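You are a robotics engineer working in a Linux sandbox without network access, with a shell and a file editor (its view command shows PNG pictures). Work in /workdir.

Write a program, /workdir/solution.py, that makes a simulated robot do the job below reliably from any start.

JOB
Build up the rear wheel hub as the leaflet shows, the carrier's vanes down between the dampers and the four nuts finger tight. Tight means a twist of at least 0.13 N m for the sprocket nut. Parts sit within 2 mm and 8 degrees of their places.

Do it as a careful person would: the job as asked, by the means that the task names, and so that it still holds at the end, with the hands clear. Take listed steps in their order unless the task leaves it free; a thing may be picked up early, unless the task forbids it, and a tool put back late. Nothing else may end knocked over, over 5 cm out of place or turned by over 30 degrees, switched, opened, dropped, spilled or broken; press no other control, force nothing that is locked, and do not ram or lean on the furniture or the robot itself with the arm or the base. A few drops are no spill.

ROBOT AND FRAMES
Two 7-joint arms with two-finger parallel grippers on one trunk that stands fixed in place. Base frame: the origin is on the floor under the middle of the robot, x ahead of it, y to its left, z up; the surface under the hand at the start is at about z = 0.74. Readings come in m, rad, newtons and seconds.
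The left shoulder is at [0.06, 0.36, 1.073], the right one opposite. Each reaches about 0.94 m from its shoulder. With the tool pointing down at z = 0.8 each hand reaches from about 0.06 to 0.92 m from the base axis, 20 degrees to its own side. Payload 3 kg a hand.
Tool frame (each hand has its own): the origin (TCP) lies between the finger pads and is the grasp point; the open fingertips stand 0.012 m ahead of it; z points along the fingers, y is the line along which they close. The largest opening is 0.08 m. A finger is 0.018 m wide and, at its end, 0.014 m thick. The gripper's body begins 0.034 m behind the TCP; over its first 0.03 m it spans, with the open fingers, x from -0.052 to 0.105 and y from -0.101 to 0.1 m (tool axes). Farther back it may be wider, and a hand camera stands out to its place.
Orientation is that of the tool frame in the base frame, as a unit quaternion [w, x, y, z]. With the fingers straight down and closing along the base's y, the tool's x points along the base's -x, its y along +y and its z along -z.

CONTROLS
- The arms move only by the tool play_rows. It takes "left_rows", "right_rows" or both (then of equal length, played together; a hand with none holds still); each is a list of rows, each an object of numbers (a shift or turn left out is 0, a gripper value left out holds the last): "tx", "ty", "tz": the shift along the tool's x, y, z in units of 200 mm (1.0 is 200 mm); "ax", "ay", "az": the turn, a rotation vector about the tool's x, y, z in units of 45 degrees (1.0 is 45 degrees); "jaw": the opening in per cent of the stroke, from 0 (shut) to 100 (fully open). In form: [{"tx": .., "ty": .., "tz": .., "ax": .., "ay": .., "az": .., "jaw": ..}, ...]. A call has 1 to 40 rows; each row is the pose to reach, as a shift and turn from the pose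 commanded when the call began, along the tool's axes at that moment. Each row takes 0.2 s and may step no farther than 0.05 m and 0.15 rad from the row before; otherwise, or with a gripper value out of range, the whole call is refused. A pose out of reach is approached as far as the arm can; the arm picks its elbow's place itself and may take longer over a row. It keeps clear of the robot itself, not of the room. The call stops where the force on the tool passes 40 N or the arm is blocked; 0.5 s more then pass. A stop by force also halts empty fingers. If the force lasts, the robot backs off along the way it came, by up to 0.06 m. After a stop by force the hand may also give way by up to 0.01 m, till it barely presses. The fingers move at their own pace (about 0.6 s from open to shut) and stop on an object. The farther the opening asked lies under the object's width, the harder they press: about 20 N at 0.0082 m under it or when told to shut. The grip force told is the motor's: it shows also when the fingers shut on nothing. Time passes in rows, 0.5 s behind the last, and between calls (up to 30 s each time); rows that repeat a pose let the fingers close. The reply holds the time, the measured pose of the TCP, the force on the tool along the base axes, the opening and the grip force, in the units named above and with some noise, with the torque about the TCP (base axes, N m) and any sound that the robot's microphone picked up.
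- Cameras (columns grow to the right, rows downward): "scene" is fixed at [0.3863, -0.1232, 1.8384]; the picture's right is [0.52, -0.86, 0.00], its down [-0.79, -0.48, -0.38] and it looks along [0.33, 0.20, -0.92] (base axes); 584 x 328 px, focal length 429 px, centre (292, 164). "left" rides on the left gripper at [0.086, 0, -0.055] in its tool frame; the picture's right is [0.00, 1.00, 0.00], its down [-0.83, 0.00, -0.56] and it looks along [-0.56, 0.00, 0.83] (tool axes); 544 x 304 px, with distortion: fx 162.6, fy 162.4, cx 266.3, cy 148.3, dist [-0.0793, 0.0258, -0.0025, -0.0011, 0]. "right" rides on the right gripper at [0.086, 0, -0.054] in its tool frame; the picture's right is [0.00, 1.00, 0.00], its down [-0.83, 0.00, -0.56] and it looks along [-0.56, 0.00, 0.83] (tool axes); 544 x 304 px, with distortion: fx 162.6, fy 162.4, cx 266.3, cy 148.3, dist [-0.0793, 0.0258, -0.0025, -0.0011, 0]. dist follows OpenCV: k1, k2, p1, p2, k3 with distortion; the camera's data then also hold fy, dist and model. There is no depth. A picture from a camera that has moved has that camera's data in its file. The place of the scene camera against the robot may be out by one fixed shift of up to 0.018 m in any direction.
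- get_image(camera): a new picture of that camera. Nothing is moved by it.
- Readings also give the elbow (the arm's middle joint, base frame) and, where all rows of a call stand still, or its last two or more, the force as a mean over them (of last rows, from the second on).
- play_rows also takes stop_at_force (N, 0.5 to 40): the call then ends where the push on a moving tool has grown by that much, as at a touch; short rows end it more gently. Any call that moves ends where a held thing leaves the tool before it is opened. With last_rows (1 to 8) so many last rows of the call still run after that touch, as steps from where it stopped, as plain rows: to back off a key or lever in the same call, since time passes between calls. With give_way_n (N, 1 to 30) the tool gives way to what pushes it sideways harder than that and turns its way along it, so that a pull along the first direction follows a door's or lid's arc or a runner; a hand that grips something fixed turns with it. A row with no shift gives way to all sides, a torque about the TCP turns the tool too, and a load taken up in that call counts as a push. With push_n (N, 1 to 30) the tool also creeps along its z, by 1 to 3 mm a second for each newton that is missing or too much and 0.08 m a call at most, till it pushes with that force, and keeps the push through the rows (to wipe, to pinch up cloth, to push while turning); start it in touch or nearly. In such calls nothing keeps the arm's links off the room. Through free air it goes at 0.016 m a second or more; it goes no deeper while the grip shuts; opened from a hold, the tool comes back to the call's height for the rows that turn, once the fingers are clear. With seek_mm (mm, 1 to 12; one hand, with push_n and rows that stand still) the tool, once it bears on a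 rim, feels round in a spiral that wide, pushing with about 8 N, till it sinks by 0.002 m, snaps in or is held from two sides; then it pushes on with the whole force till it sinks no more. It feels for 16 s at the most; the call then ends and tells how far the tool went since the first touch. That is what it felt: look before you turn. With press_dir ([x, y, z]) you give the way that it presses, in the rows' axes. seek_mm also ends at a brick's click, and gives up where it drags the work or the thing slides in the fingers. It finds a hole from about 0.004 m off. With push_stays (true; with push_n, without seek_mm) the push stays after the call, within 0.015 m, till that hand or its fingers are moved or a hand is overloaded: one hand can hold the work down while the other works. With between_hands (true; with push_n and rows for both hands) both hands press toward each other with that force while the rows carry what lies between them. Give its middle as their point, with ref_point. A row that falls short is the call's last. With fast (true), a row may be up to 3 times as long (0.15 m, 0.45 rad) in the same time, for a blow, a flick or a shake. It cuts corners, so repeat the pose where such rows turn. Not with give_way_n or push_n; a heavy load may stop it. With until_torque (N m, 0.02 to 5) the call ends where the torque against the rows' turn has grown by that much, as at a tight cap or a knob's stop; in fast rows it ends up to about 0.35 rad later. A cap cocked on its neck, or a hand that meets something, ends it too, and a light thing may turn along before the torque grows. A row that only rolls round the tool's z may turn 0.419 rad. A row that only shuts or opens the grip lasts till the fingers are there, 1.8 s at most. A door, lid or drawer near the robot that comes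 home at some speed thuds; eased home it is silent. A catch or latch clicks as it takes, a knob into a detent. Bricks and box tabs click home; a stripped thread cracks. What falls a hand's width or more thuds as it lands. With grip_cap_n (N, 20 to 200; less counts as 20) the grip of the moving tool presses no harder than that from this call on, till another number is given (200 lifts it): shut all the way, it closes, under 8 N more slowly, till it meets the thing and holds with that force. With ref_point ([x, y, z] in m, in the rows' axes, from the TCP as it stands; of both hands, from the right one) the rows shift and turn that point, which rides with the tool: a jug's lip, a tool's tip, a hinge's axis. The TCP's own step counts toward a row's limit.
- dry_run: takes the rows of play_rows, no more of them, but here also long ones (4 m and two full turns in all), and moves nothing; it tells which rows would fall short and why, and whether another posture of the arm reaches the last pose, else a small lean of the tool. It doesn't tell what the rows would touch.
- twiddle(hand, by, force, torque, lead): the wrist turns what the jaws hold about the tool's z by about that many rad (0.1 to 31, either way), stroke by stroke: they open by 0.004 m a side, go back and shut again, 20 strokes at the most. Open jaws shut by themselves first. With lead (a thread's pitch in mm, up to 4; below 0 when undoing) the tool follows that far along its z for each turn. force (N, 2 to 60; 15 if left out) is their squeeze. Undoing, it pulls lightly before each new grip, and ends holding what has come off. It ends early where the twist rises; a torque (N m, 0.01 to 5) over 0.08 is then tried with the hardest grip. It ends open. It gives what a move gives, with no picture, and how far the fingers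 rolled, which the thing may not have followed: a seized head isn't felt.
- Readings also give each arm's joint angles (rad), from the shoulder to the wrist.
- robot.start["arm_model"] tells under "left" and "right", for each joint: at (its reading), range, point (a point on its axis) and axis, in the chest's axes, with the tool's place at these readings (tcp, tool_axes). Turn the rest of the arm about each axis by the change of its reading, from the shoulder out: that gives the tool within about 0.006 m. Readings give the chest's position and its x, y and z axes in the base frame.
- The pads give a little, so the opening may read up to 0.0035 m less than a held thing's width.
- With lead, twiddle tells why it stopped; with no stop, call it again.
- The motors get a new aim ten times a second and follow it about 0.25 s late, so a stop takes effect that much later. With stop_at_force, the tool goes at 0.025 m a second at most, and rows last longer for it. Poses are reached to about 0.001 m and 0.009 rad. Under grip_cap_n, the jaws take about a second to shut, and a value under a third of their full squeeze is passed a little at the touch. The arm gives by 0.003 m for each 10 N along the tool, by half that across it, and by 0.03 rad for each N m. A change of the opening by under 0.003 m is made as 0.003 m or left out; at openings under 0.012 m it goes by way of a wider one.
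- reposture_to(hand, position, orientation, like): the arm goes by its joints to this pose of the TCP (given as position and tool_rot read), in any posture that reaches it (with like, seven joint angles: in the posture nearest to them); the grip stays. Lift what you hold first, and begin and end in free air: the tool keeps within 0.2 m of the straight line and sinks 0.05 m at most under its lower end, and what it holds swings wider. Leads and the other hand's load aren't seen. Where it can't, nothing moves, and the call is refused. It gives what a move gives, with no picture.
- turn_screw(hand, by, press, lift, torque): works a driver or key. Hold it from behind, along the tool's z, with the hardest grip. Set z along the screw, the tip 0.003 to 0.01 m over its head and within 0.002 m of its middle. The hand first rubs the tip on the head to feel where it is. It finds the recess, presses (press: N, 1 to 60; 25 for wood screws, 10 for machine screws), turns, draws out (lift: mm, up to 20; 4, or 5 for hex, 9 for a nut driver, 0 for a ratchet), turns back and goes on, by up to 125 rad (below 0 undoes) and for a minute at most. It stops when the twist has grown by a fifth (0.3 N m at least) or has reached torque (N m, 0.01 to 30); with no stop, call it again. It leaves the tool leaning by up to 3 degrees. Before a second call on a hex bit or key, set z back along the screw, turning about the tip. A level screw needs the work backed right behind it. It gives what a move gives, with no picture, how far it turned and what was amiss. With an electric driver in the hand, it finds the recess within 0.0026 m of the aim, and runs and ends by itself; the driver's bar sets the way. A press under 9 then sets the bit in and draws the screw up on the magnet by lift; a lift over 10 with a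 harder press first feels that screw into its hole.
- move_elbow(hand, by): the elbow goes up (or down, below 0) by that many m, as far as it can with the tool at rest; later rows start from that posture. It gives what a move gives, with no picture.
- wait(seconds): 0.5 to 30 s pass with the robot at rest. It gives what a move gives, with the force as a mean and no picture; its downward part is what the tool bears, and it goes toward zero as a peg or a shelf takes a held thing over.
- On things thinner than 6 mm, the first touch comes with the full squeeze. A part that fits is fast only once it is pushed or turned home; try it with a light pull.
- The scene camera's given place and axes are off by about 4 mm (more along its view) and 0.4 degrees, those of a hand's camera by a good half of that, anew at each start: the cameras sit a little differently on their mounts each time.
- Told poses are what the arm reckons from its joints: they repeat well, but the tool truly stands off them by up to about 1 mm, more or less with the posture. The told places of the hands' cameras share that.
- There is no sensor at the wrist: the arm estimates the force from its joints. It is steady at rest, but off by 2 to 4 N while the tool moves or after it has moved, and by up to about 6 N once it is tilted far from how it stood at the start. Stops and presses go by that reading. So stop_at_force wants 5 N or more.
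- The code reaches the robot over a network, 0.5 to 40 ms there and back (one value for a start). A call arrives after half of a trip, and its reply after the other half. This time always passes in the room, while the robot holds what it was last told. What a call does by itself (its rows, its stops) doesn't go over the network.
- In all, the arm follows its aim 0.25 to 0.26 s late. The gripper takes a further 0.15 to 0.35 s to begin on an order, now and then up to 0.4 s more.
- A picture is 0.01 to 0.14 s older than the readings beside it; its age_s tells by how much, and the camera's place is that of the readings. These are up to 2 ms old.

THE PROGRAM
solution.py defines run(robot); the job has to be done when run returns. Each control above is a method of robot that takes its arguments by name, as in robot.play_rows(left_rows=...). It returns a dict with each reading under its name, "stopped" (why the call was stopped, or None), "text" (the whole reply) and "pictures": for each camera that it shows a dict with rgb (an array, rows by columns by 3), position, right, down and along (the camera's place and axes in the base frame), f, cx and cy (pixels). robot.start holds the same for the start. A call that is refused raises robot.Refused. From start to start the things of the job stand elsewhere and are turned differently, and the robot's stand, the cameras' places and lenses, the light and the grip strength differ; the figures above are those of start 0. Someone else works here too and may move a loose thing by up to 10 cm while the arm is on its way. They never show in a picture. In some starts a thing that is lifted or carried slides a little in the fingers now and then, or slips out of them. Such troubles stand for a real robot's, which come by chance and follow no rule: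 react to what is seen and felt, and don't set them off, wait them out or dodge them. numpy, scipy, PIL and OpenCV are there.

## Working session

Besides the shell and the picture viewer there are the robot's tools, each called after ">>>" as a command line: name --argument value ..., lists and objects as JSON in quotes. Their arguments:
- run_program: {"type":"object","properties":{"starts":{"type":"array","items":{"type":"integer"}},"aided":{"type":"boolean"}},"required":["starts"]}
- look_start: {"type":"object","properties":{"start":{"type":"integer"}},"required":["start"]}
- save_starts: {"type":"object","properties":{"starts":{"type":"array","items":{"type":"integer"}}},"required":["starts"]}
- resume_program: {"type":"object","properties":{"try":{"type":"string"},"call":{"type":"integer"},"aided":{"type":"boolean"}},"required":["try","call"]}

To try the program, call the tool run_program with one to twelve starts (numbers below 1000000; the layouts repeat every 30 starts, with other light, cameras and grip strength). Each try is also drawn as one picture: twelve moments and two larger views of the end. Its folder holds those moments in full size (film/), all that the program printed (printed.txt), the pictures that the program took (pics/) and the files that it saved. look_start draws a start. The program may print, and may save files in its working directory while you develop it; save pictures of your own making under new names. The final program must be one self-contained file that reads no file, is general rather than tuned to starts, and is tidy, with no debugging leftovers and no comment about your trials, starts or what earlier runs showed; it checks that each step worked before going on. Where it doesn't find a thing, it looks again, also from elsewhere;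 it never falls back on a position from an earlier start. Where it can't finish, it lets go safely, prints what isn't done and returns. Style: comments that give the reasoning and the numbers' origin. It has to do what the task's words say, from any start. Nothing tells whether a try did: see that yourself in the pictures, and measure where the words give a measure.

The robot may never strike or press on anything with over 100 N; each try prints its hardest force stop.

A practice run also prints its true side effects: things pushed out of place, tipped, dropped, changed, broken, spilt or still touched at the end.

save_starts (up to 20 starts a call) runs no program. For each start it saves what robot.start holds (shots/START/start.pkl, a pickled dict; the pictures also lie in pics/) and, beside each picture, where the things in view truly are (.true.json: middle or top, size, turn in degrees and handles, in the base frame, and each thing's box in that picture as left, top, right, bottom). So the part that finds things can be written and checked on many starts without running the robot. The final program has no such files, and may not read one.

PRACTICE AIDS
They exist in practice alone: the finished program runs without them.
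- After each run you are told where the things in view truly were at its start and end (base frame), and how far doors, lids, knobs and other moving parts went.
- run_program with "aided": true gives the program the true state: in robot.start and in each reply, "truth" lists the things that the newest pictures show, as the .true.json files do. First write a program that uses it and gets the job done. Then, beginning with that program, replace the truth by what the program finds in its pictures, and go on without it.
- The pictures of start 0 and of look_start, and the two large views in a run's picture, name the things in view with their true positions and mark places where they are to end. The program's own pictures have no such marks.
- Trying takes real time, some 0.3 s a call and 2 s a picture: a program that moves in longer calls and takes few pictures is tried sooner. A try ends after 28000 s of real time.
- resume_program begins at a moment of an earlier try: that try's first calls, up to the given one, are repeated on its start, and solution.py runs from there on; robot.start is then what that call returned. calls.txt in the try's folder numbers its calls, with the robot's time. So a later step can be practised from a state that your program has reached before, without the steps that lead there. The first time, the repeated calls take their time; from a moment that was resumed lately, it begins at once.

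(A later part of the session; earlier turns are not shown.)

View /workdir/tmp/a.png

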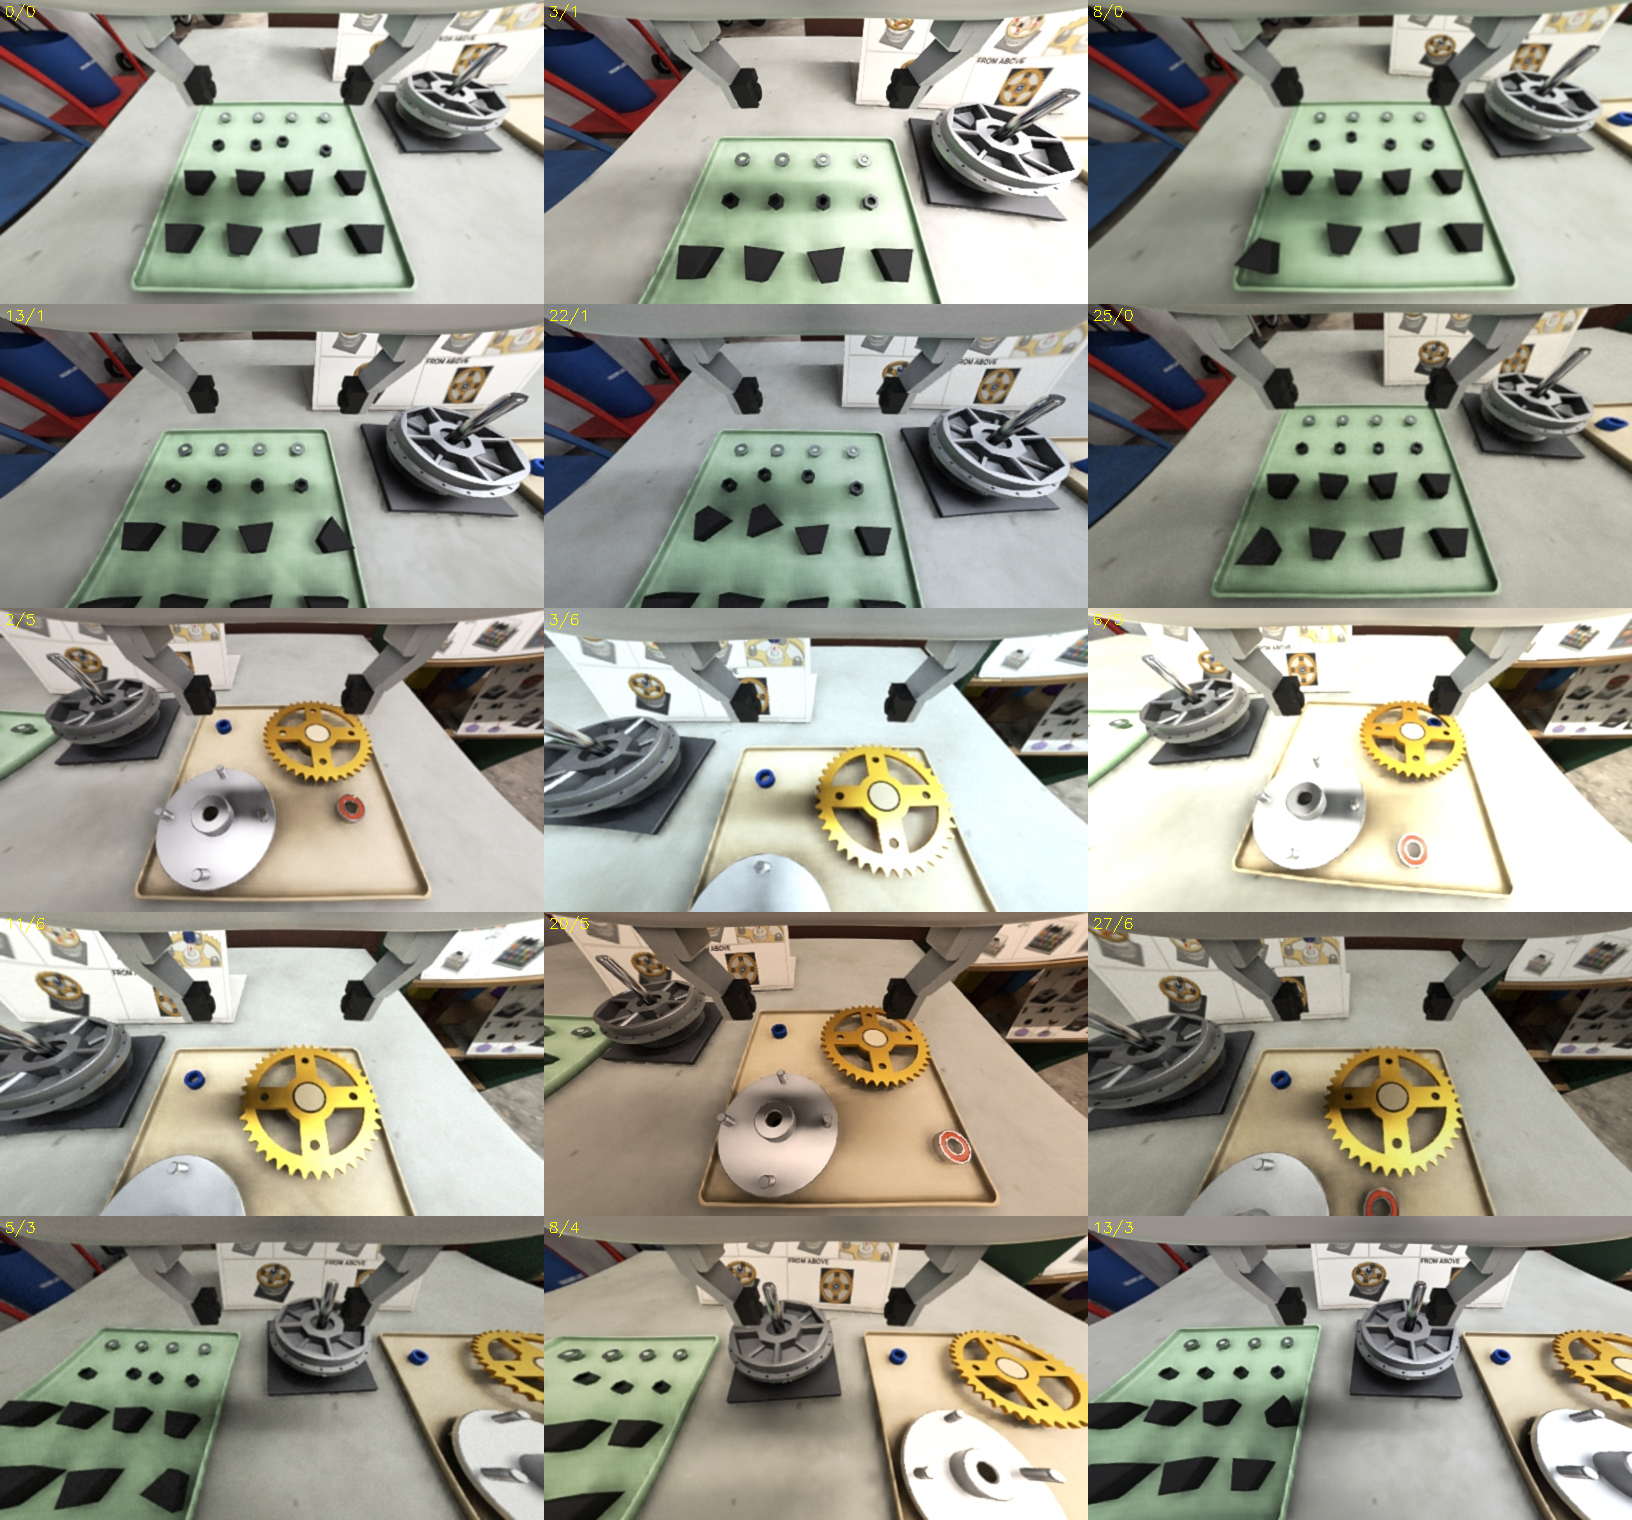

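```bash
cd /workdir; ls; wc -l src/* exp/dev.py dev/*.py; cat src/10_geom.py src/20_shapes.py
```

```text
__pycache__
build.sh
dev
exp
pics
runs
shots
solution.py
src
start0
tmp
   77 src/10_geom.py
  189 src/20_shapes.py
  140 src/30_vision.py
  168 src/40_arm.py
   65 exp/dev.py
   55 dev/ba.py
   44 dev/base0.py
   73 dev/base1.py
  150 dev/fit.py
   24 dev/geo2.py
   26 dev/geo3.py
   62 dev/geo_hub.py
   10 dev/kin.py
   35 dev/lib.py
   12 dev/mont.py
   11 dev/seq.py
   11 dev/t1.py
    6 dev/t2.py
   11 dev/t3.py
   22 dev/t4.py
   15 dev/t5.py
    4 dev/t6.py
    6 dev/t7.py
   42 dev/vis.py
 1258 total
import math

import cv2
import numpy as np
from scipy.spatial.transform import Rotation

# All lengths are in mm and all angles in degrees; poses are 4 x 4 matrices.

UP = np.array([0.0, 0.0, 1.0])


# ---------------------------------------------------------------- poses

def shift(x=0.0, y=0.0, z=0.0):
    pose = np.eye(4)
    pose[:3, 3] = x, y, z
    return pose


def turn(x=0.0, y=0.0, z=0.0):
    """The pose that turns by this rotation vector."""
    pose = np.eye(4)
    pose[:3, :3] = Rotation.from_rotvec([x, y, z], degrees=True).as_matrix()
    return pose


def upright(position, yaw=0.0):
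    return shift(*position) @ turn(z=yaw)


def inverse(pose):
    return np.linalg.inv(pose)


def carry(pose, points):
    return np.asarray(points, float) @ pose[:3, :3].T + pose[:3, 3]


def rotation_vector(pose):
    return Rotation.from_matrix(pose[:3, :3]).as_rotvec(degrees=True)


def yaw_of(pose):
    return math.degrees(math.atan2(pose[1, 0] - pose[0, 1], pose[0, 0] + pose[1, 1]))


def lean_of(pose):
    return math.degrees(math.acos(np.clip(pose[2, 2], -1, 1)))


def nudged(pose, step):
    """The pose shifted by step[:3] and turned about its own origin by step[3:]."""
    out = turn(*step[3:]) @ pose
    out[:3, 3] = pose[:3, 3] + step[:3]
    return out


def difference(pose, other):
    """The step that nudges the other pose onto this one."""
    return np.r_[pose[:3, 3] - other[:3, 3], rotation_vector(pose @ inverse(other))]


def wrapped(angle, period=360.0):
    return (angle + period / 2) % period - period / 2


def heading(angle):
    return np.array([math.cos(math.radians(angle)), math.sin(math.radians(angle)), 0.0])


def apart(a, b):
    """Level distance between two poses."""
    return float(np.linalg.norm(a[:2, 3] - b[:2, 3]))


def unit(v):
    return v / (np.linalg.norm(v, axis=-1, keepdims=True) + 1e-12)


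# ---------------------------------------------------------------- shapes
# An edge is sampled as rows of (point, direction, normal of the face on its left, normal of
# the face on its right); it is looked for where just one of the two faces is turned to the
# camera. A solid is a convex body, as rows (normal, offset); it hides what lies behind it.

def edge(a, b, left=UP, right=-UP, step=2.0, trim=0.12):
    a, b = np.array(a, float), np.array(b, float)
    count = max(1, round(np.linalg.norm(b - a) / step))
    along = trim + (1 - 2 * trim) * (np.arange(count) + 0.5) / count
    rest = np.tile(np.r_[unit(b - a), left, right], (count, 1))
    return np.hstack([a + along[:, None] * (b - a), rest])


def circle(radius, count=32, centre=(0, 0), start=0.0):
    return np.array([radius * heading(start + 360 * i / count)[:2] + centre for i in range(count)])


def spun(polygon, angle):
    return np.array(polygon, float) @ turn(z=angle)[:2, :2].T


def line(polygon, z, step=2.0):
    """A closed line on a face that looks up, seen from every side."""
    corners = [np.r_[p, z] for p in polygon]
    return np.vstack([edge(a, b, step=step) for a, b in zip(corners, corners[1:] + corners[:1])])


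def ring(radius, z, centre=(0, 0), sense=1):
    """A circle; with sense 1 the part lies inside it, with -1 outside."""
    count = int(np.clip(radius * 3, 20, 150))
    inscribed = radius / math.cos(math.pi / count)
    return line(circle(inscribed, count, centre)[::sense], z, step=99)


def body(*levels, step=2.0):
    """Outline edges and solid of a body through (polygon, z) levels, from the bottom up."""
    corners = np.array([[np.r_[p, z] for p in polygon] for polygon, z in levels])
    ahead = np.roll(corners, -1, axis=1)
    walls = unit(np.cross((ahead - corners)[:-1], corners[1:] - corners[:-1]))
    count = corners.shape[1]
    faces = np.concatenate([[np.tile(-UP, (count, 1))], walls, [np.tile(UP, (count, 1))]])
    edges = []
    for k in range(len(levels)):
        for i in range(count):
            edges.append(edge(corners[k, i], ahead[k, i], faces[k + 1, i], faces[k, i], step))
            if k:
                edges.append(edge(corners[k - 1, i], corners[k, i], faces[k, i - 1], faces[k, i], step))
    offsets = (walls * corners[:-1]).sum(-1, keepdims=True)
    solid = np.vstack([np.concatenate([walls, offsets], -1).reshape(-1, 4),
                       np.r_[UP, levels[-1][1]], np.r_[-UP, -levels[0][1]]])
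    return np.vstack(edges), solid


def block(polygon, bottom, top):
    return body((polygon, bottom), (polygon, top), step=99)[1]


def box(x0, x1, y0, y1):
    return [(x0, y0), (x1, y0), (x1, y1), (x0, y1)]


def carry_edges(pose, edges):
    out = (edges.reshape(-1, 4, 3) @ pose[:3, :3].T).reshape(-1, 12)
    out[:, :3] += pose[:3, 3]
    return out


def carry_solid(pose, solid):
    normals = solid[:, :3] @ pose[:3, :3].T
    return np.column_stack([normals, solid[:, 3] + normals @ pose[:3, 3]])


def fourfold(edges):
    return np.vstack([carry_edges(turn(z=90 * k), np.vstack(edges)) for k in range(4)])


class Shape:
    """What a part looks like. Its origin lies on its axis, in its top face.

    tone: the mix of red, green and blue in which it is brighter than all around it, or None
    for bare metal, whose edges may go either way. period: the turn after which it looks the same.
    """

    def __init__(self, name, edges, solids, radius, height, tone=None, period=0):
        self.name, self.edges, self.solids = name, np.vstack(edges), solids
        self.radius, self.height, self.tone, self.period = radius, height, tone, period

    def solids_at(self, pose):
        return [carry_solid(pose, solid) for solid in self.solids]


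DARK, GOLD, RED, BLUE = (-0.33, -0.34, -0.33), (0.6, 0.3, -0.9), (0.8, -0.8, 0), (-0.7, 0, 0.7)

# The measures below were taken from hand-camera pictures of the parts from many sides.
AXLE_TOP = 59.0         # over the hub's top face
POCKET_RADIUS = 44.0    # middle between a pocket's inner and outer wall
POCKET_DEPTH = 15.0
BORE_DEPTH = 7.0
STUD_RADIUS = 54.1
STUD_HEIGHT = 21.7      # over the carrier's disc
BOSS_HEIGHT = 19.1


def hub_shape(inner=29.7, outer=58.4, rib=2.3, rim=66.5, flange=74.6, ledge=15.0, low=9.0, floor=14.6, bore=17.5, seat=6.9):
    """Eight pockets between two octagons, parted by four tall ribs (along x and y) and four low ones."""
    cos, sin = math.cos(math.pi / 8), math.sin(math.pi / 8)
    quarter = []
    for side in (1, -1):
        for z in (0, -floor):
            ends = [((wall - rib * sin) / cos, side * rib, z) for wall in (inner, outer)]
            quarter.append(edge(*ends))
            for wall, end in zip((inner, outer), ends):
                quarter.append(edge(end, wall / cos * heading(45 * side) + z * UP))
        for z in (-low, -floor):
            quarter.append(carry_edges(turn(z=45), edge((34, side * rib, z), (58, side * rib, z))))
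    edges = [fourfold(quarter), ring(bore, 0), ring(bore, -seat), ring(rim, 0), ring(flange, -ledge)]
    solids = [block(circle(flange), -21, -max(ledge, floor)), block(circle(9, 12), -15, AXLE_TOP + 2)]
    for k in range(8):
        outside = [r * heading(a)[:2] for r, a in ((outer / cos, 0), (rim, 0), (rim, 22.5), (rim, 45), (outer / cos, 45))]
        inside = [r * heading(a)[:2] for r, a in ((bore, 0), (inner / cos, 0), (inner / cos, 45), (bore, 45))]
        solids += [block(spun(outside, 45 * k), -15, 0), block(spun(inside, 45 * k), -15, 0),
                   block(spun(box(30, 64, -rib, rib), 45 * k), -15, -low * (k % 2))]
    return Shape('hub', edges, solids, flange, 67.0, period=90)


def damper_shape(length=27.6, narrow=16.0, wide=39.1, wall=22.4, bevel=2.3, inset=1.7):
    """A wedge with its wide side toward +x, chamfered at the top and a little at the foot."""
    def wedge(less):
        x, near, far = length / 2 - less, narrow / 2 - 0.67 * less, wide / 2 - 1.5 * less
        return [(-x, -near), (x, -far), (x, far), (-x, near)]
    edges, solid = body((wedge(0), -wall), (wedge(0), -bevel), (wedge(inset), 0))
    return Shape('damper', [edges], [solid], 24.0, 24.0, DARK, 360)


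def nut_shape(flats=16.9, height=10.9, bore=5.05):
    """17 mm across the flats, which face +y and -y."""
    hexagon = circle(flats / 2 / math.cos(math.pi / 6), 6)
    edges, solid = body((hexagon, -height), (hexagon, 0))
    return Shape('nut', [edges, ring(bore, 0)], [solid], 9.8, 11.0, period=60)


def washer_shape(radius=10.7, bore=5.45):
    return Shape('washer', [ring(radius, 0), ring(bore, 0)], [block(circle(11), -2.5, 0)], 11.0, 2.5)


def bearing_shape(outer=14.8, inner=9.95):
    """The races mirror what is around them; only the red seal has dependable edges."""
    edges = [ring(outer, 0), ring(inner, 0, sense=-1)]
    return Shape('bearing', edges, [block(circle(17.5), -14, 0)], 17.5, 14.0, RED)


def collar_shape(radius=12.5, height=14.0, bore=7.8):
    edges, solid = body((circle(radius), -height), (circle(radius), 0), step=2.6)
    return Shape('collar', [edges], [solid], 13.0, 14.0, BLUE)


def carrier_shape(disc=66.1, boss=20.0, rise=19.1, bore=7.9, stud=4.8, reach=54.15, tall=20.7):
    """Its origin lies in the top of the disc; the studs stand along x and y, the vanes between."""
    edges = [ring(disc, 0), ring(boss, 0), ring(boss, rise), ring(bore, rise)]
    solids = [block(circle(disc, 60), -8, 0)]
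    posts = [(boss, rise, (0, 0))] + [(stud, tall, reach * heading(90 * k)[:2]) for k in range(4)]
    for radius, height, centre in posts:
        outline, solid = body((circle(radius, 24, centre), 0), (circle(radius, 24, centre), height))
        edges.append(outline[abs(outline[:, 5]) > 0.5])
        solids.append(solid)
    edges += [ring(stud, tall, centre) for _, _, centre in posts[1:]]
    return Shape('carrier', edges, solids, 67.0, 24.0, period=90)


def sprocket_shape(spoke=13.65, inner=31.1, outer=65.7, hole=5.05, reach=54.1, bore=20.4):
    """Four spokes along x and y, each with a stud hole, and four windows between them.

    The walls of these openings are gold too, so only those rims count that hide their wall.
    """
    def rim(corners):
        corners = [np.r_[p, 0] for p in corners]
        return np.vstack([edge(a, b, UP, np.cross(unit(b - a), UP)) for a, b in zip(corners, corners[1:] + corners[:1])])
    near, far = (math.degrees(math.asin(spoke / r)) for r in (inner, outer))
    window = [inner * heading(a)[:2] for a in np.linspace(near, 90 - near, 7)]
    window += [outer * heading(a)[:2] for a in np.linspace(90 - far, far, 30)]
    edges = [fourfold([rim(window), rim(circle(hole, 20, (reach, 0))[::-1])]), rim(circle(bore, 60)[::-1])]
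    solids = [block(outline, -6, 0) for outline in (circle(inner), box(-70, 70, -spoke, spoke), box(-spoke, spoke, -70, 70))]
    return Shape('sprocket', edges, solids, 84.5, 6.0, GOLD, 90)


HUB, DAMPER, NUT, WASHER = hub_shape(), damper_shape(), nut_shape(), washer_shape()
BEARING, COLLAR, CARRIER, SPROCKET = bearing_shape(), collar_shape(), carrier_shape(), sprocket_shape()
```

```bash
cd /workdir; cat src/30_vision.py src/40_arm.py
```

```text
# ---------------------------------------------------------------- pictures

HAND_ROWS = 18      # the last rows of a hand camera's picture show the hand's own body
EDGE_FULL = 12.0    # grey levels per pixel from which an edge counts in full
EDGE_FAINT = 3.0    # ... and under which it is taken for grain


class View:
    """One picture of a hand camera, with the camera's pose and the solids that the hand puts in the way."""

    def __init__(self, picture, pose, blinds):
        self.pose, self.blinds = pose, blinds
        self.lens = picture['f'], picture['fy'], picture['cx'], picture['cy']
        self.distortion = picture['dist']
        self.image = cv2.GaussianBlur(picture['rgb'].astype(np.float32), (0, 0), 0.5)

    def project(self, points):
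        local = (points - self.pose[:3, 3]) @ self.pose[:3, :3]
        depth = np.maximum(local[..., 2], 1e-3)
        x, y = local[..., 0] / depth, local[..., 1] / depth
        k1, k2, p1, p2, k3 = self.distortion
        r2 = np.minimum(x * x + y * y, 6)   # the polynomial folds back beyond the picture's corners
        gain = 1 + r2 * (k1 + r2 * (k2 + r2 * k3))
        fx, fy, cx, cy = self.lens
        return np.stack([cx + fx * (x * gain + 2 * p1 * x * y + p2 * (r2 + 2 * x * x)),
                         cy + fy * (y * gain + p1 * (r2 + 2 * y * y) + 2 * p2 * x * y)], -1)

    def shows(self, pixels):
        height, width = self.image.shape[:2]
        return ((pixels > 3) & (pixels < (width - 4, height - HAND_ROWS))).all(-1)

    def sample(self, pixels, tone=None):
        """Colours (or the one tone) at a 2-d array of pixels."""
        pixels = np.clip(pixels, -9, 9999).astype(np.float32)
        colours = cv2.remap(self.image, pixels[..., 0], pixels[..., 1], cv2.INTER_CUBIC, borderMode=cv2.BORDER_REPLICATE)
        return colours if tone is None else colours @ np.float32(tone)[:, None]

    def hidden(self, points, solids):
        """Which points have a solid between them and the camera. Solids are shrunk so as not to hide their own edges."""
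        out = np.zeros(len(points), bool)
        sight = self.pose[:3, 3] - points
        for solid in [*solids, *self.blinds]:
            rate = sight @ solid[:, :3].T
            at = (solid[:, 3] - 0.4 - points @ solid[:, :3].T) / np.where(rate == 0, 1e-9, rate)
            out |= np.where(rate < 0, at, 0).max(1).clip(0) < np.where(rate >= 0, at, 1).min(1).clip(max=1)
        return out

    def edges_of(self, shape, pose, others=()):
        """Points of the shape's visible edges, and there the picture's direction into the part."""
        edges = carry_edges(pose, shape.edges)
        sight = self.pose[:3, 3] - edges[:, :3]
        left, right = (sight * edges[:, 6:9]).sum(1), (sight * edges[:, 9:]).sum(1)
        keep = (left * right <= 0) & self.shows(self.project(edges[:, :3]))
        keep[keep] = ~self.hidden(edges[keep, :3], [*shape.solids_at(pose), *others])
        points = edges[keep, :3]
        along = unit(self.project(points + 0.1 * edges[keep, 3:6]) - self.project(points))
        return points, np.sign(left[keep, None]) * along[:, ::-1] * (1, -1)

    def slope(self, profiles, tone):
        """Edge strength along profiles of colours that were sampled half a pixel apart."""
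        rise = profiles[:, 2:] - profiles[:, :-2]
        return np.linalg.norm(rise, axis=-1) / math.sqrt(3) if tone is None else rise[..., 0]

    def nearest_edges(self, points, inward, tone, reach):
        """For each point, how many pixels inward the picture has an edge, and how strong it is."""
        steps = np.arange(-int(2 * reach) - 2, int(2 * reach) + 3) / 2
        pixels = self.project(points)[:, None] + steps[:, None] * inward[:, None]
        along = 0.7 * inward[:, None, ::-1] * (1, -1)
        slope = self.slope(sum(self.sample(pixels + k * along, tone) for k in (-1, 0, 1)) / 3, tone)
        before, here, after, steps = slope[:, :-2], slope[:, 1:-1], slope[:, 2:], steps[2:-2]
        merit = ((here >= before) & (here > after)) * np.sqrt(here.clip(0)) * np.exp(-0.8 * (steps / reach) ** 2)
        best = np.arange(len(points)), merit.argmax(1)
        bend = np.minimum(before[best] - 2 * here[best] + after[best], -1e-6)
        between = np.clip(0.25 * (before[best] - after[best]) / bend, -0.25, 0.25)
        return steps[best[1]] + between, here[best] * (merit[best] > 0)


def edge_equations(view, shape, pose, others, reach):
    """Weighted equations 'motion of the points x gradient = offset found' for one view of a shape."""
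    points, inward = view.edges_of(shape, pose, others)
    if not len(points):
        return points, points, np.zeros(0), np.zeros(0, bool)
    offset, strength = view.nearest_edges(points, inward, shape.tone, reach)
    pixels = view.project(points)
    gradient = np.stack([((view.project(points + 0.1 * axis) - pixels) * inward).sum(1) * 10 for axis in np.eye(3)], 1)
    clear = strength > EDGE_FAINT
    weight = np.sqrt(clear * np.minimum(strength / EDGE_FULL, 1) / (1 + (offset / (0.25 * reach)) ** 2))
    weight /= 0.7       # pixels; neighbouring points err together, so each counts for less than its own scatter
    return points, gradient * weight[:, None], offset * weight, clear & (abs(offset) < 0.7)


def motion_rows(points, gradient, about):
    return np.hstack([gradient, np.radians(np.cross(points - about, gradient))])


def refine(shape, pose, views, slack, others=(), expected=None, reaches=(3, 2.5, 2, 2, 1.5, 1.5, 1.2, 1.2)):
    """Fits the shape's edges to the pictures. Returns the pose and the share of its edges that were found.

    slack: how far the pose may plausibly lie from the expected one (x, y, z, and about x, y, z).
    """
    expected = pose if expected is None else expected
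    stiffness = np.diag(1 / np.array(slack, float) ** 2)
    for reach in reaches:
        normal, pull, found = stiffness.copy(), stiffness @ difference(expected, pose), []
        for view in views:
            points, gradient, offset, hits = edge_equations(view, shape, pose, others, reach)
            rows = motion_rows(points, gradient, pose[:3, 3])
            normal += rows.T @ rows
            pull += rows.T @ offset
            found.append(hits)
        pose = nudged(pose, np.linalg.solve(normal, pull))
    found = np.concatenate(found)
    return pose, found.sum() / max(len(found), 20)


def search(shape, pose, views, span, turns=(0,), others=()):
    """The best of a grid of poses: shifted in the level by up to span, and turned by each of the turns."""
    distance = min(np.linalg.norm(view.pose[:3, 3] - pose[:3, 3]) for view in views)
    pitch = max(1.3 * distance / views[0].lens[0], span / 25)      # a little over a pixel
    steps = np.arange(-int(span / pitch), int(span / pitch) + 1) * pitch
    shifts = np.array([(x, y, 0) for x in steps for y in steps])
    best, best_score = pose, -1.0
    for angle in turns:
        turned, score, count = nudged(pose, [0, 0, 0, 0, 0, angle]), np.zeros(len(shifts)), 0
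        for view in views:
            points, inward = view.edges_of(shape, turned, others)
            every = 1 + len(points) // 200
            points, inward = points[::every], inward[::every]
            if len(points):
                pixels = view.project(points + shifts[:, None])
                sides = [view.sample(pixels + k * inward, shape.tone).reshape(pixels[..., 0].size, -1) for k in (-0.7, 0, 0.7)]
                slope = view.slope(np.stack(sides, 1), shape.tone).reshape(pixels.shape[:2])
                score += np.tanh(slope / (2 * EDGE_FULL)).sum(1)
                count += len(points)
        score /= max(count, 20)
        if score.max() > best_score:
            best, best_score = shift(*shifts[score.argmax()]) @ turned, score.max()
    return best


# ---------------------------------------------------------------- arms

DOWN = np.diag([-1.0, 1.0, -1.0, 1.0])      # fingers down, closing along y, camera on the robot's side
TIP = 12.0          # the fingertips stand this far ahead of the TCP
STROKE = 80.0


def tool_at(position, yaw, tilt=0.0):
    """A tool pose. The tilt is about the closing line and swings the fingers away from the camera's side."""
    return upright(position, yaw) @ turn(y=-tilt) @ DOWN


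def tool_yaw(pose):
    return math.degrees(math.atan2(-pose[0, 1], pose[1, 1]))


class Arm:
    """One arm with its gripper and its camera."""

    def __init__(self, robot, side):
        self.robot, self.side = robot, side
        self.sign = 1 if side == 'left' else -1
        self.shoulder = np.array([60.0, 360.0 * self.sign, 1073.0])
        self.read(robot.start)
        self.aim, self.aim_doubt = self.tool.copy(), 1.0
        self.told_mount = inverse(self.tool) @ self.camera_pose(robot.start['pictures'][side])
        self.mount = self.told_mount.copy()

    def read(self, reply):
        value = lambda name: np.array(reply[f'{self.side}_{name}'], float)
        self.tool = shift(*1000 * value('position'))
        self.tool[:3, :3] = Rotation.from_quat(np.roll(value('tool_rot'), -1)).as_matrix()
        self.force, self.opening = value('force'), 1000 * float(value('opening'))
        self.joints = np.degrees(value('joint angles'))
        self.reply = reply

    @staticmethod
    def camera_pose(picture):
        pose = shift(*1000 * np.array(picture['position']))
        axes = np.column_stack([picture['right'], picture['down'], picture['along']])
        pose[:3, :3] = Rotation.from_matrix(axes).as_matrix()
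        return pose

    def look(self):
        picture = self.robot.get_image(camera=self.side)['pictures'][self.side]
        tool = self.camera_pose(picture) @ inverse(self.told_mount)     # its axes are told more finely than the tool's
        tool[:3, 3] = self.tool[:3, 3]
        half = self.opening / 2
        fingers = [block(box(-11, 11, half - 2, half + 30), -40, TIP + 1), block(box(-11, 11, -half - 30, 2 - half), -40, TIP + 1)]
        view = View(picture, tool @ self.mount, [carry_solid(tool, finger) for finger in fingers])
        view.tool = tool
        return view

    def bearing_to(self, position):
        return math.degrees(math.atan2(position[1] - self.shoulder[1], position[0] - self.shoulder[0]))

    def roll(self, pose):
        """How far the last joint would be from the middle of its range (which spans 164 degrees either way)."""
        return wrapped(tool_yaw(pose) - self.bearing_to(pose[:3, 3]) + 45 * self.sign)

    def stretch(self, pose):
        """Distance from shoulder to wrist, which lies 207 behind the TCP and 88 to the side. The arm is straight at 719."""
        arm = pose[:3, 3] - 207 * pose[:3, 2] - self.shoulder
        along = arm @ pose[:3, 2]
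        return math.hypot(along, math.sqrt(arm @ arm - along ** 2) - 88)

    def play(self, poses, jaw=None, **options):
        """One call through these poses. Returns why it was stopped, or None."""
        rows = []
        for pose in poses:
            step = inverse(self.aim) @ pose
            row = dict(zip(('tx', 'ty', 'tz', 'ax', 'ay', 'az'), map(float, [*step[:3, 3] / 200, *rotation_vector(step) / 45])))
            rows.append(row if jaw is None else {**row, 'jaw': float(np.clip(100 * jaw / STROKE, 0, 100))})
        self.read(self.robot.play_rows(**{self.side + '_rows': rows}, **options))
        self.aim_doubt += (0.003 * np.linalg.norm(poses[-1][:3, 3] - self.aim[:3, 3])) ** 2 + 0.01
        self.aim = poses[-1].copy()
        if self.reply['stopped'] or 'push_n' in options or 'give_way_n' in options:
            self.lose_aim()
        return self.reply['stopped']

    def lose_aim(self):
        """After a stop or a press the commanded pose lies off the measured one by what the arm gives."""
        along = self.tool[:3, 2]
        self.aim, self.aim_doubt = shift(*0.35 * along * max(0.0, -self.force @ along)) @ self.tool, 2.0

    def correct_aim(self):
        """Rows count from the commanded pose, which isn't told. In free air the tool stands within
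        about 0.5 of it, so the reading corrects the running estimate."""
        miss = difference(self.tool, self.aim)
        gain = 1.0 if np.linalg.norm(miss[:3]) > 5 else self.aim_doubt / (self.aim_doubt + 0.25)
        self.aim, self.aim_doubt = nudged(self.aim, gain * miss), self.aim_doubt * (1 - gain)

    def path(self, start, target, pace):
        """Poses on the straight way to the target, with the wrist turning the way round that its range allows."""
        first, last = tool_yaw(start), tool_yaw(target)
        spin = wrapped(last - first)
        if abs(spin) > 20:
            whole = self.roll(target) - self.roll(start) + self.bearing_to(target[:3, 3]) - self.bearing_to(start[:3, 3])
            spin += 360 * round((whole - spin) / 360)
        leaning = turn(z=-first) @ start
        swing = rotation_vector(turn(z=-last) @ target @ inverse(leaning))
        way = target[:3, 3] - start[:3, 3]
        count = max(1, math.ceil(np.linalg.norm(way) / pace), math.ceil(math.hypot(spin, *swing) / 8))
        poses = []
        for share in np.arange(1, count + 1) / count:
            poses.append(turn(z=first + share * spin) @ turn(*share * swing) @ leaning)
            poses[-1][:3, 3] = start[:3, 3] + share * way
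        return poses

    def go(self, *targets, pace=40.0, rest=1, jaw=None, free=True, **options):
        """Moves through the targets, at pace mm a row. free: nothing is touched at the end."""
        poses = [self.aim]
        for target in targets:
            poses += self.path(poses[-1], target, pace)
        poses = poses[1:] + [poses[-1]] * rest
        while poses:
            count = 1      # a rotation vector tells turns of under 180 degrees only
            while count < min(40, len(poses)) and np.linalg.norm(rotation_vector(inverse(self.aim) @ poses[count])) < 165:
                count += 1
            stopped = self.play(poses[:count], jaw, **options)
            if stopped:
                return stopped
            poses = poses[count:]
        if free and rest:
            self.correct_aim()
        return None

    def home_in(self, target, within=0.3, tries=5):
        """The joints move in steps of about a millimetre at the tool, so it takes some tries to stand right on a pose."""
        for _ in range(tries):
            miss = difference(target, self.tool)
            if np.linalg.norm(miss[:2]) < within and abs(miss[2]) < 1 and np.linalg.norm(miss[3:]) < 0.5:
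                return
            self.go(nudged(self.aim, miss), rest=0)

    def rise(self, height, **options):
        return self.go(shift(z=height) @ self.aim, **options)

    def set_jaw(self, opening, **options):
        return self.play([self.aim], opening, **options)

    def press(self, force, seconds, **options):
        """Creeps along the fingers till the tool pushes with this force."""
        return self.play([self.aim] * round(seconds / 0.2), push_n=force, **options)


def fit_mount(arm, views, hub):
    """Finds how the camera truly sits on the hand, from views of the hub all round. Returns the hub's pose.

    Each view alone puts the hub somewhere else; the mount is what makes them agree.
    """
    normal = np.diag(1 / np.array([20, 20, 20, 1, 1, 10, 2, 2, 2, 0.3, 0.3, 0.3]) ** 2)
    pull = np.zeros(12)
    for view in views:
        seen, _ = refine(HUB, search(HUB, hub, [view], 7, range(-4, 5, 2)), [view], (10, 10, 10, 1, 1, 10))
        points, gradient, offset, _ = edge_equations(view, HUB, seen, (), 1.2)
        part = motion_rows(points, gradient, seen[:3, 3])
        camera = -motion_rows(points, gradient, view.pose[:3, 3]) @ np.kron(np.eye(2), view.tool[:3, :3])
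        rows = np.hstack([part, camera])
        normal += rows.T @ rows
        pull += rows.T @ (offset + part @ difference(seen, hub))
    step = np.linalg.solve(normal, pull)
    arm.mount = nudged(arm.mount, step[6:])
    for view in views:
        view.pose = view.tool @ arm.mount
    return nudged(hub, step[:6])
```

```bash
cd /workdir; cat exp/dev.py dev/lib.py build.sh; cat exp/e11.py
```

```text
# ======== development helpers
import pickle, os
LOG = []
_look, _play = Arm.look, Arm.play
def fmt(T): return '%s yaw %.2f lean %s' % (np.round(T[:3, 3], 2), yaw_of(T), np.round(np.degrees(T[:2, 2]), 2))
def look(self, tag=''):
    v = _look(self)
    LOG.append(dict(tag=tag, side=self.side, pose=v.pose.copy(), tool=v.tool.copy(), blinds=v.blinds, lens=v.lens, dist=v.distortion, image=v.image.round().astype(np.uint8), opening=self.opening))
    v.index = len(LOG) - 1
    return v
def play(self, poses, jaw=None, **o):
    s = _play(self, poses, jaw, **o)
    r = self.reply
    extra = [l for l in r['text'].split('\n') if not l.startswith(('left', 'right', 'chest', 'clock', 'stopped in'))]
    print('  %s t%.1f n%d' % (self.side[0], r['clock'], len(poses)), np.round(self.tool[:3, 3], 1), 'y%.1f' % tool_yaw(self.tool), 'err', np.round(self.tool[:3, 3] - poses[-1][:3, 3], 1), np.round(rotation_vector(self.tool @ inverse(poses[-1])), 1), 'F', self.force, 'T', r[self.side + '_wrist_torque'], 'op %.1f/%.0f' % (self.opening, r[self.side + '_grasp_force']), o or '', (s or '')[:110], extra or '')
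    return s
Arm.look, Arm.play = look, play
def keep(name, obj): pickle.dump(obj, open(name + '.pkl', 'wb'))
def fetch(run, name): return pickle.load(open('/workdir/runs/%s/%s.pkl' % (run, name), 'rb'))
def truth(robot, side, name):
    return [t for t in robot.get_image(camera=side).get('truth', []) if name in t['name']]
def run(robot):
    for side in ('left', 'right'):
        if side not in robot.start.get('pictures', {}):
            robot.start.setdefault('pictures', {})[side] = robot.get_image(camera=side)['pictures'][side]
    try:
        body_(robot)
    finally:
        keep('log', LOG)
def arms(robot):
    L, R = Arm(robot, 'left'), Arm(robot, 'right')
    cal = fetch('011_start0', 'cal')
    for a in (L, R):
        a.mount = a.told_mount @ cal[a.side][0]; a.hub = cal[a.side][1]
    return L, R
FLAT = (5, 5, 1.5, 0.3, 0.3, 5)
def xpick(a, shape, pose, grasp, width, turns=(0,), high=50, cap=None, margin=12, others=()):
    g = pose @ grasp; yaw = tool_yaw(g)
    a.go(shift(*40 * heading(yaw) + high * UP) @ g, jaw=80, rest=2)
    v1 = a.look(shape.name)
    pose, q = refine(shape, search(shape, pose, [v1], 8, turns), [v1], FLAT); print('far', fmt(pose), q)
    if not shape.period: pose = upright(pose[:3, 3], yaw_of(pose))
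    a.go(shift(z=25) @ upright(pose[:3, 3], yaw_of(pose)) @ grasp, jaw=min(80, width + 2 * margin), rest=2)
    v2 = a.look(shape.name)
    print('near', fmt(refine(shape, pose, [v2], FLAT)[0]))
    pose, q = refine(shape, pose, [v1, v2], FLAT); print('both', fmt(pose), q)
    pose = upright(pose[:3, 3], yaw_of(pose))
    a.go(pose @ grasp, pace=10); a.home_in(pose @ grasp)
    a.set_jaw(0, **({'grip_cap_n': cap} if cap else {}))
    held = inverse(a.tool) @ pose; print('held', fmt(DOWN @ held))
    a.rise(25, pace=10)
    return xheld(a, shape, held)
def xheld(a, shape, held):
    v = a.look(shape.name + ' held')
    T, q = refine(shape, v.tool @ held, [v], (2, 2, 2, 2, 2, 3)); print('in hand', fmt(DOWN @ inverse(v.tool) @ T), q)
    return held
def xsee(a, shape, pose, others=(), slack=(3, 3, 1, 0.3, 0.3, 2)):
    v = a.look(shape.name)
    T, q = refine(shape, pose, [v], slack, others); print('see', shape.name, fmt(T), q)
    return T
def damper_grasp(side, flip, h=4):
    return tool_at((6.9, -2.9 * side, h), 22.5 * side + 180 * flip)
def pocket(hub, k, up=0): return hub @ turn(z=22.5 + 45 * k) @ shift(44, 0, 9.4 + up)
import glob, pickle, sys, json
for f in sorted(glob.glob('/workdir/src/[1-4]*.py')): exec(compile(open(f).read(), f, 'exec'))
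def qR(q): return Rotation.from_quat([q[1], q[2], q[3], q[0]]).as_matrix()
def oldview(e, mount=np.zeros(6)):
    p = e['pic']; T = np.eye(4); C = np.stack([p['right'], p['down'], p['along']], 1)
    T[:3, :3] = Rotation.from_matrix(C).as_matrix(); T[:3, 3] = p['position'] * 1000
    T = T @ shift(*mount[:3]) @ turn(*mount[3:])
    h = e['cam']; tool = np.eye(4); tool[:3, :3] = qR(e['last'][h + '_tool_rot']); tool[:3, 3] = np.array(e['last'][h + '_position']) * 1000
    w = e['last'][h + '_opening'] * 500
    bl = [carry_solid(tool, block(box(-11, 11, *sorted((s * (w - 2), s * (w + 30)))), -40, 13)) for s in (1, -1)]
    v = View(p, T, bl); v.rgb = p['rgb']; return v
def draw(v, shape, pose, others=(), size=500, zoom=None, text=''):
    P, n = v.edges_of(shape, pose, others)
    uv = v.project(P) if len(P) else v.project(pose[None, :3, 3])
    c = (uv.min(0) + uv.max(0)) / 2
    s = zoom or min(10, size / (1.25 * max((uv.max(0) - uv.min(0)).max(), 1)))
    M = np.float32([[-s, 0, c[0] * s + size / 2], [0, -s, c[1] * s + size / 2]])
    im = cv2.warpAffine(np.clip(v.image, 0, 255).astype(np.uint8), M, (size, size), flags=cv2.INTER_CUBIC)
    if len(P):
        off, st = v.nearest_edges(P, n, shape.tone, 1.2)
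        for p, o, t in zip(uv, off, st):
            q = (M[:, :2] @ p + M[:, 2]) * 16
            cv2.circle(im, (int(q[0]), int(q[1])), 18, (0, 255, 255) if abs(o) < 0.7 and t > 3 else (255, 0, 255), -1, cv2.LINE_AA, 4)
    cv2.putText(im, text, (4, 16), 0, 0.5, (255, 255, 0), 1)
    return im
def tile(ims, cols):
    ims = list(ims)
    while len(ims) % cols: ims.append(np.zeros_like(ims[0]))
    return np.vstack([np.hstack(ims[i:i + cols]) for i in range(0, len(ims), cols)])
def show(f, im): cv2.imwrite(f, im[:, :, ::-1])
def fmt(T): return '%s yaw %.2f lean %s' % (np.round(T[:3, 3], 2), yaw_of(T), np.round(np.degrees(T[:2, 2]), 2))
def logview(e):
    v = View.__new__(View); v.pose, v.blinds, v.lens, v.distortion, v.image, v.tool = e['pose'].copy(), e['blinds'], e['lens'], e['dist'], e['image'].astype(np.float32), e['tool']
    return v
def getlog(run): return pickle.load(open(glob.glob('/workdir/runs/%s*/log.pkl' % run)[0], 'rb'))
#!/bin/bash
# build.sh [exp file]: solution.py = src (+ dev helpers + experiment)
cd /workdir
if [ -z "$1" ]; then cat src/*.py > solution.py; else cat src/*.py exp/dev.py "$1" > solution.py; fi
python -m py_compile solution.py && wc -l solution.py
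def body_(robot):
    L, R = Arm(robot, 'left'), Arm(robot, 'right')
    T = []
    def shot(a, p, yaw=0):
        a.go(tool_at(p, yaw), rest=2)
        orig = robot.get_image
        def g(**k):
            r = orig(**k); T.append(r.get('truth')); return r
        robot.get_image = g
        try: a.look('survey')
        finally: robot.get_image = orig
    hub = [t for t in robot.start['truth'] if 'wheel hub' in t['name']][0]; y = hub['centre'][1] * 1000
    R.go(tool_at((600, -480, 950), 0))
    for p in ((690, y + 280, 900), (780, y + 230, 900), (790, y + 370, 900), (740, y + 60, 900)): shot(L, p)
    L.go(tool_at((600, 480, 950), 0))
    for p in ((740, y - 60, 900), (690, y - 280, 900), (790, y - 280, 900)): shot(R, p)
    keep('truth', T)
```

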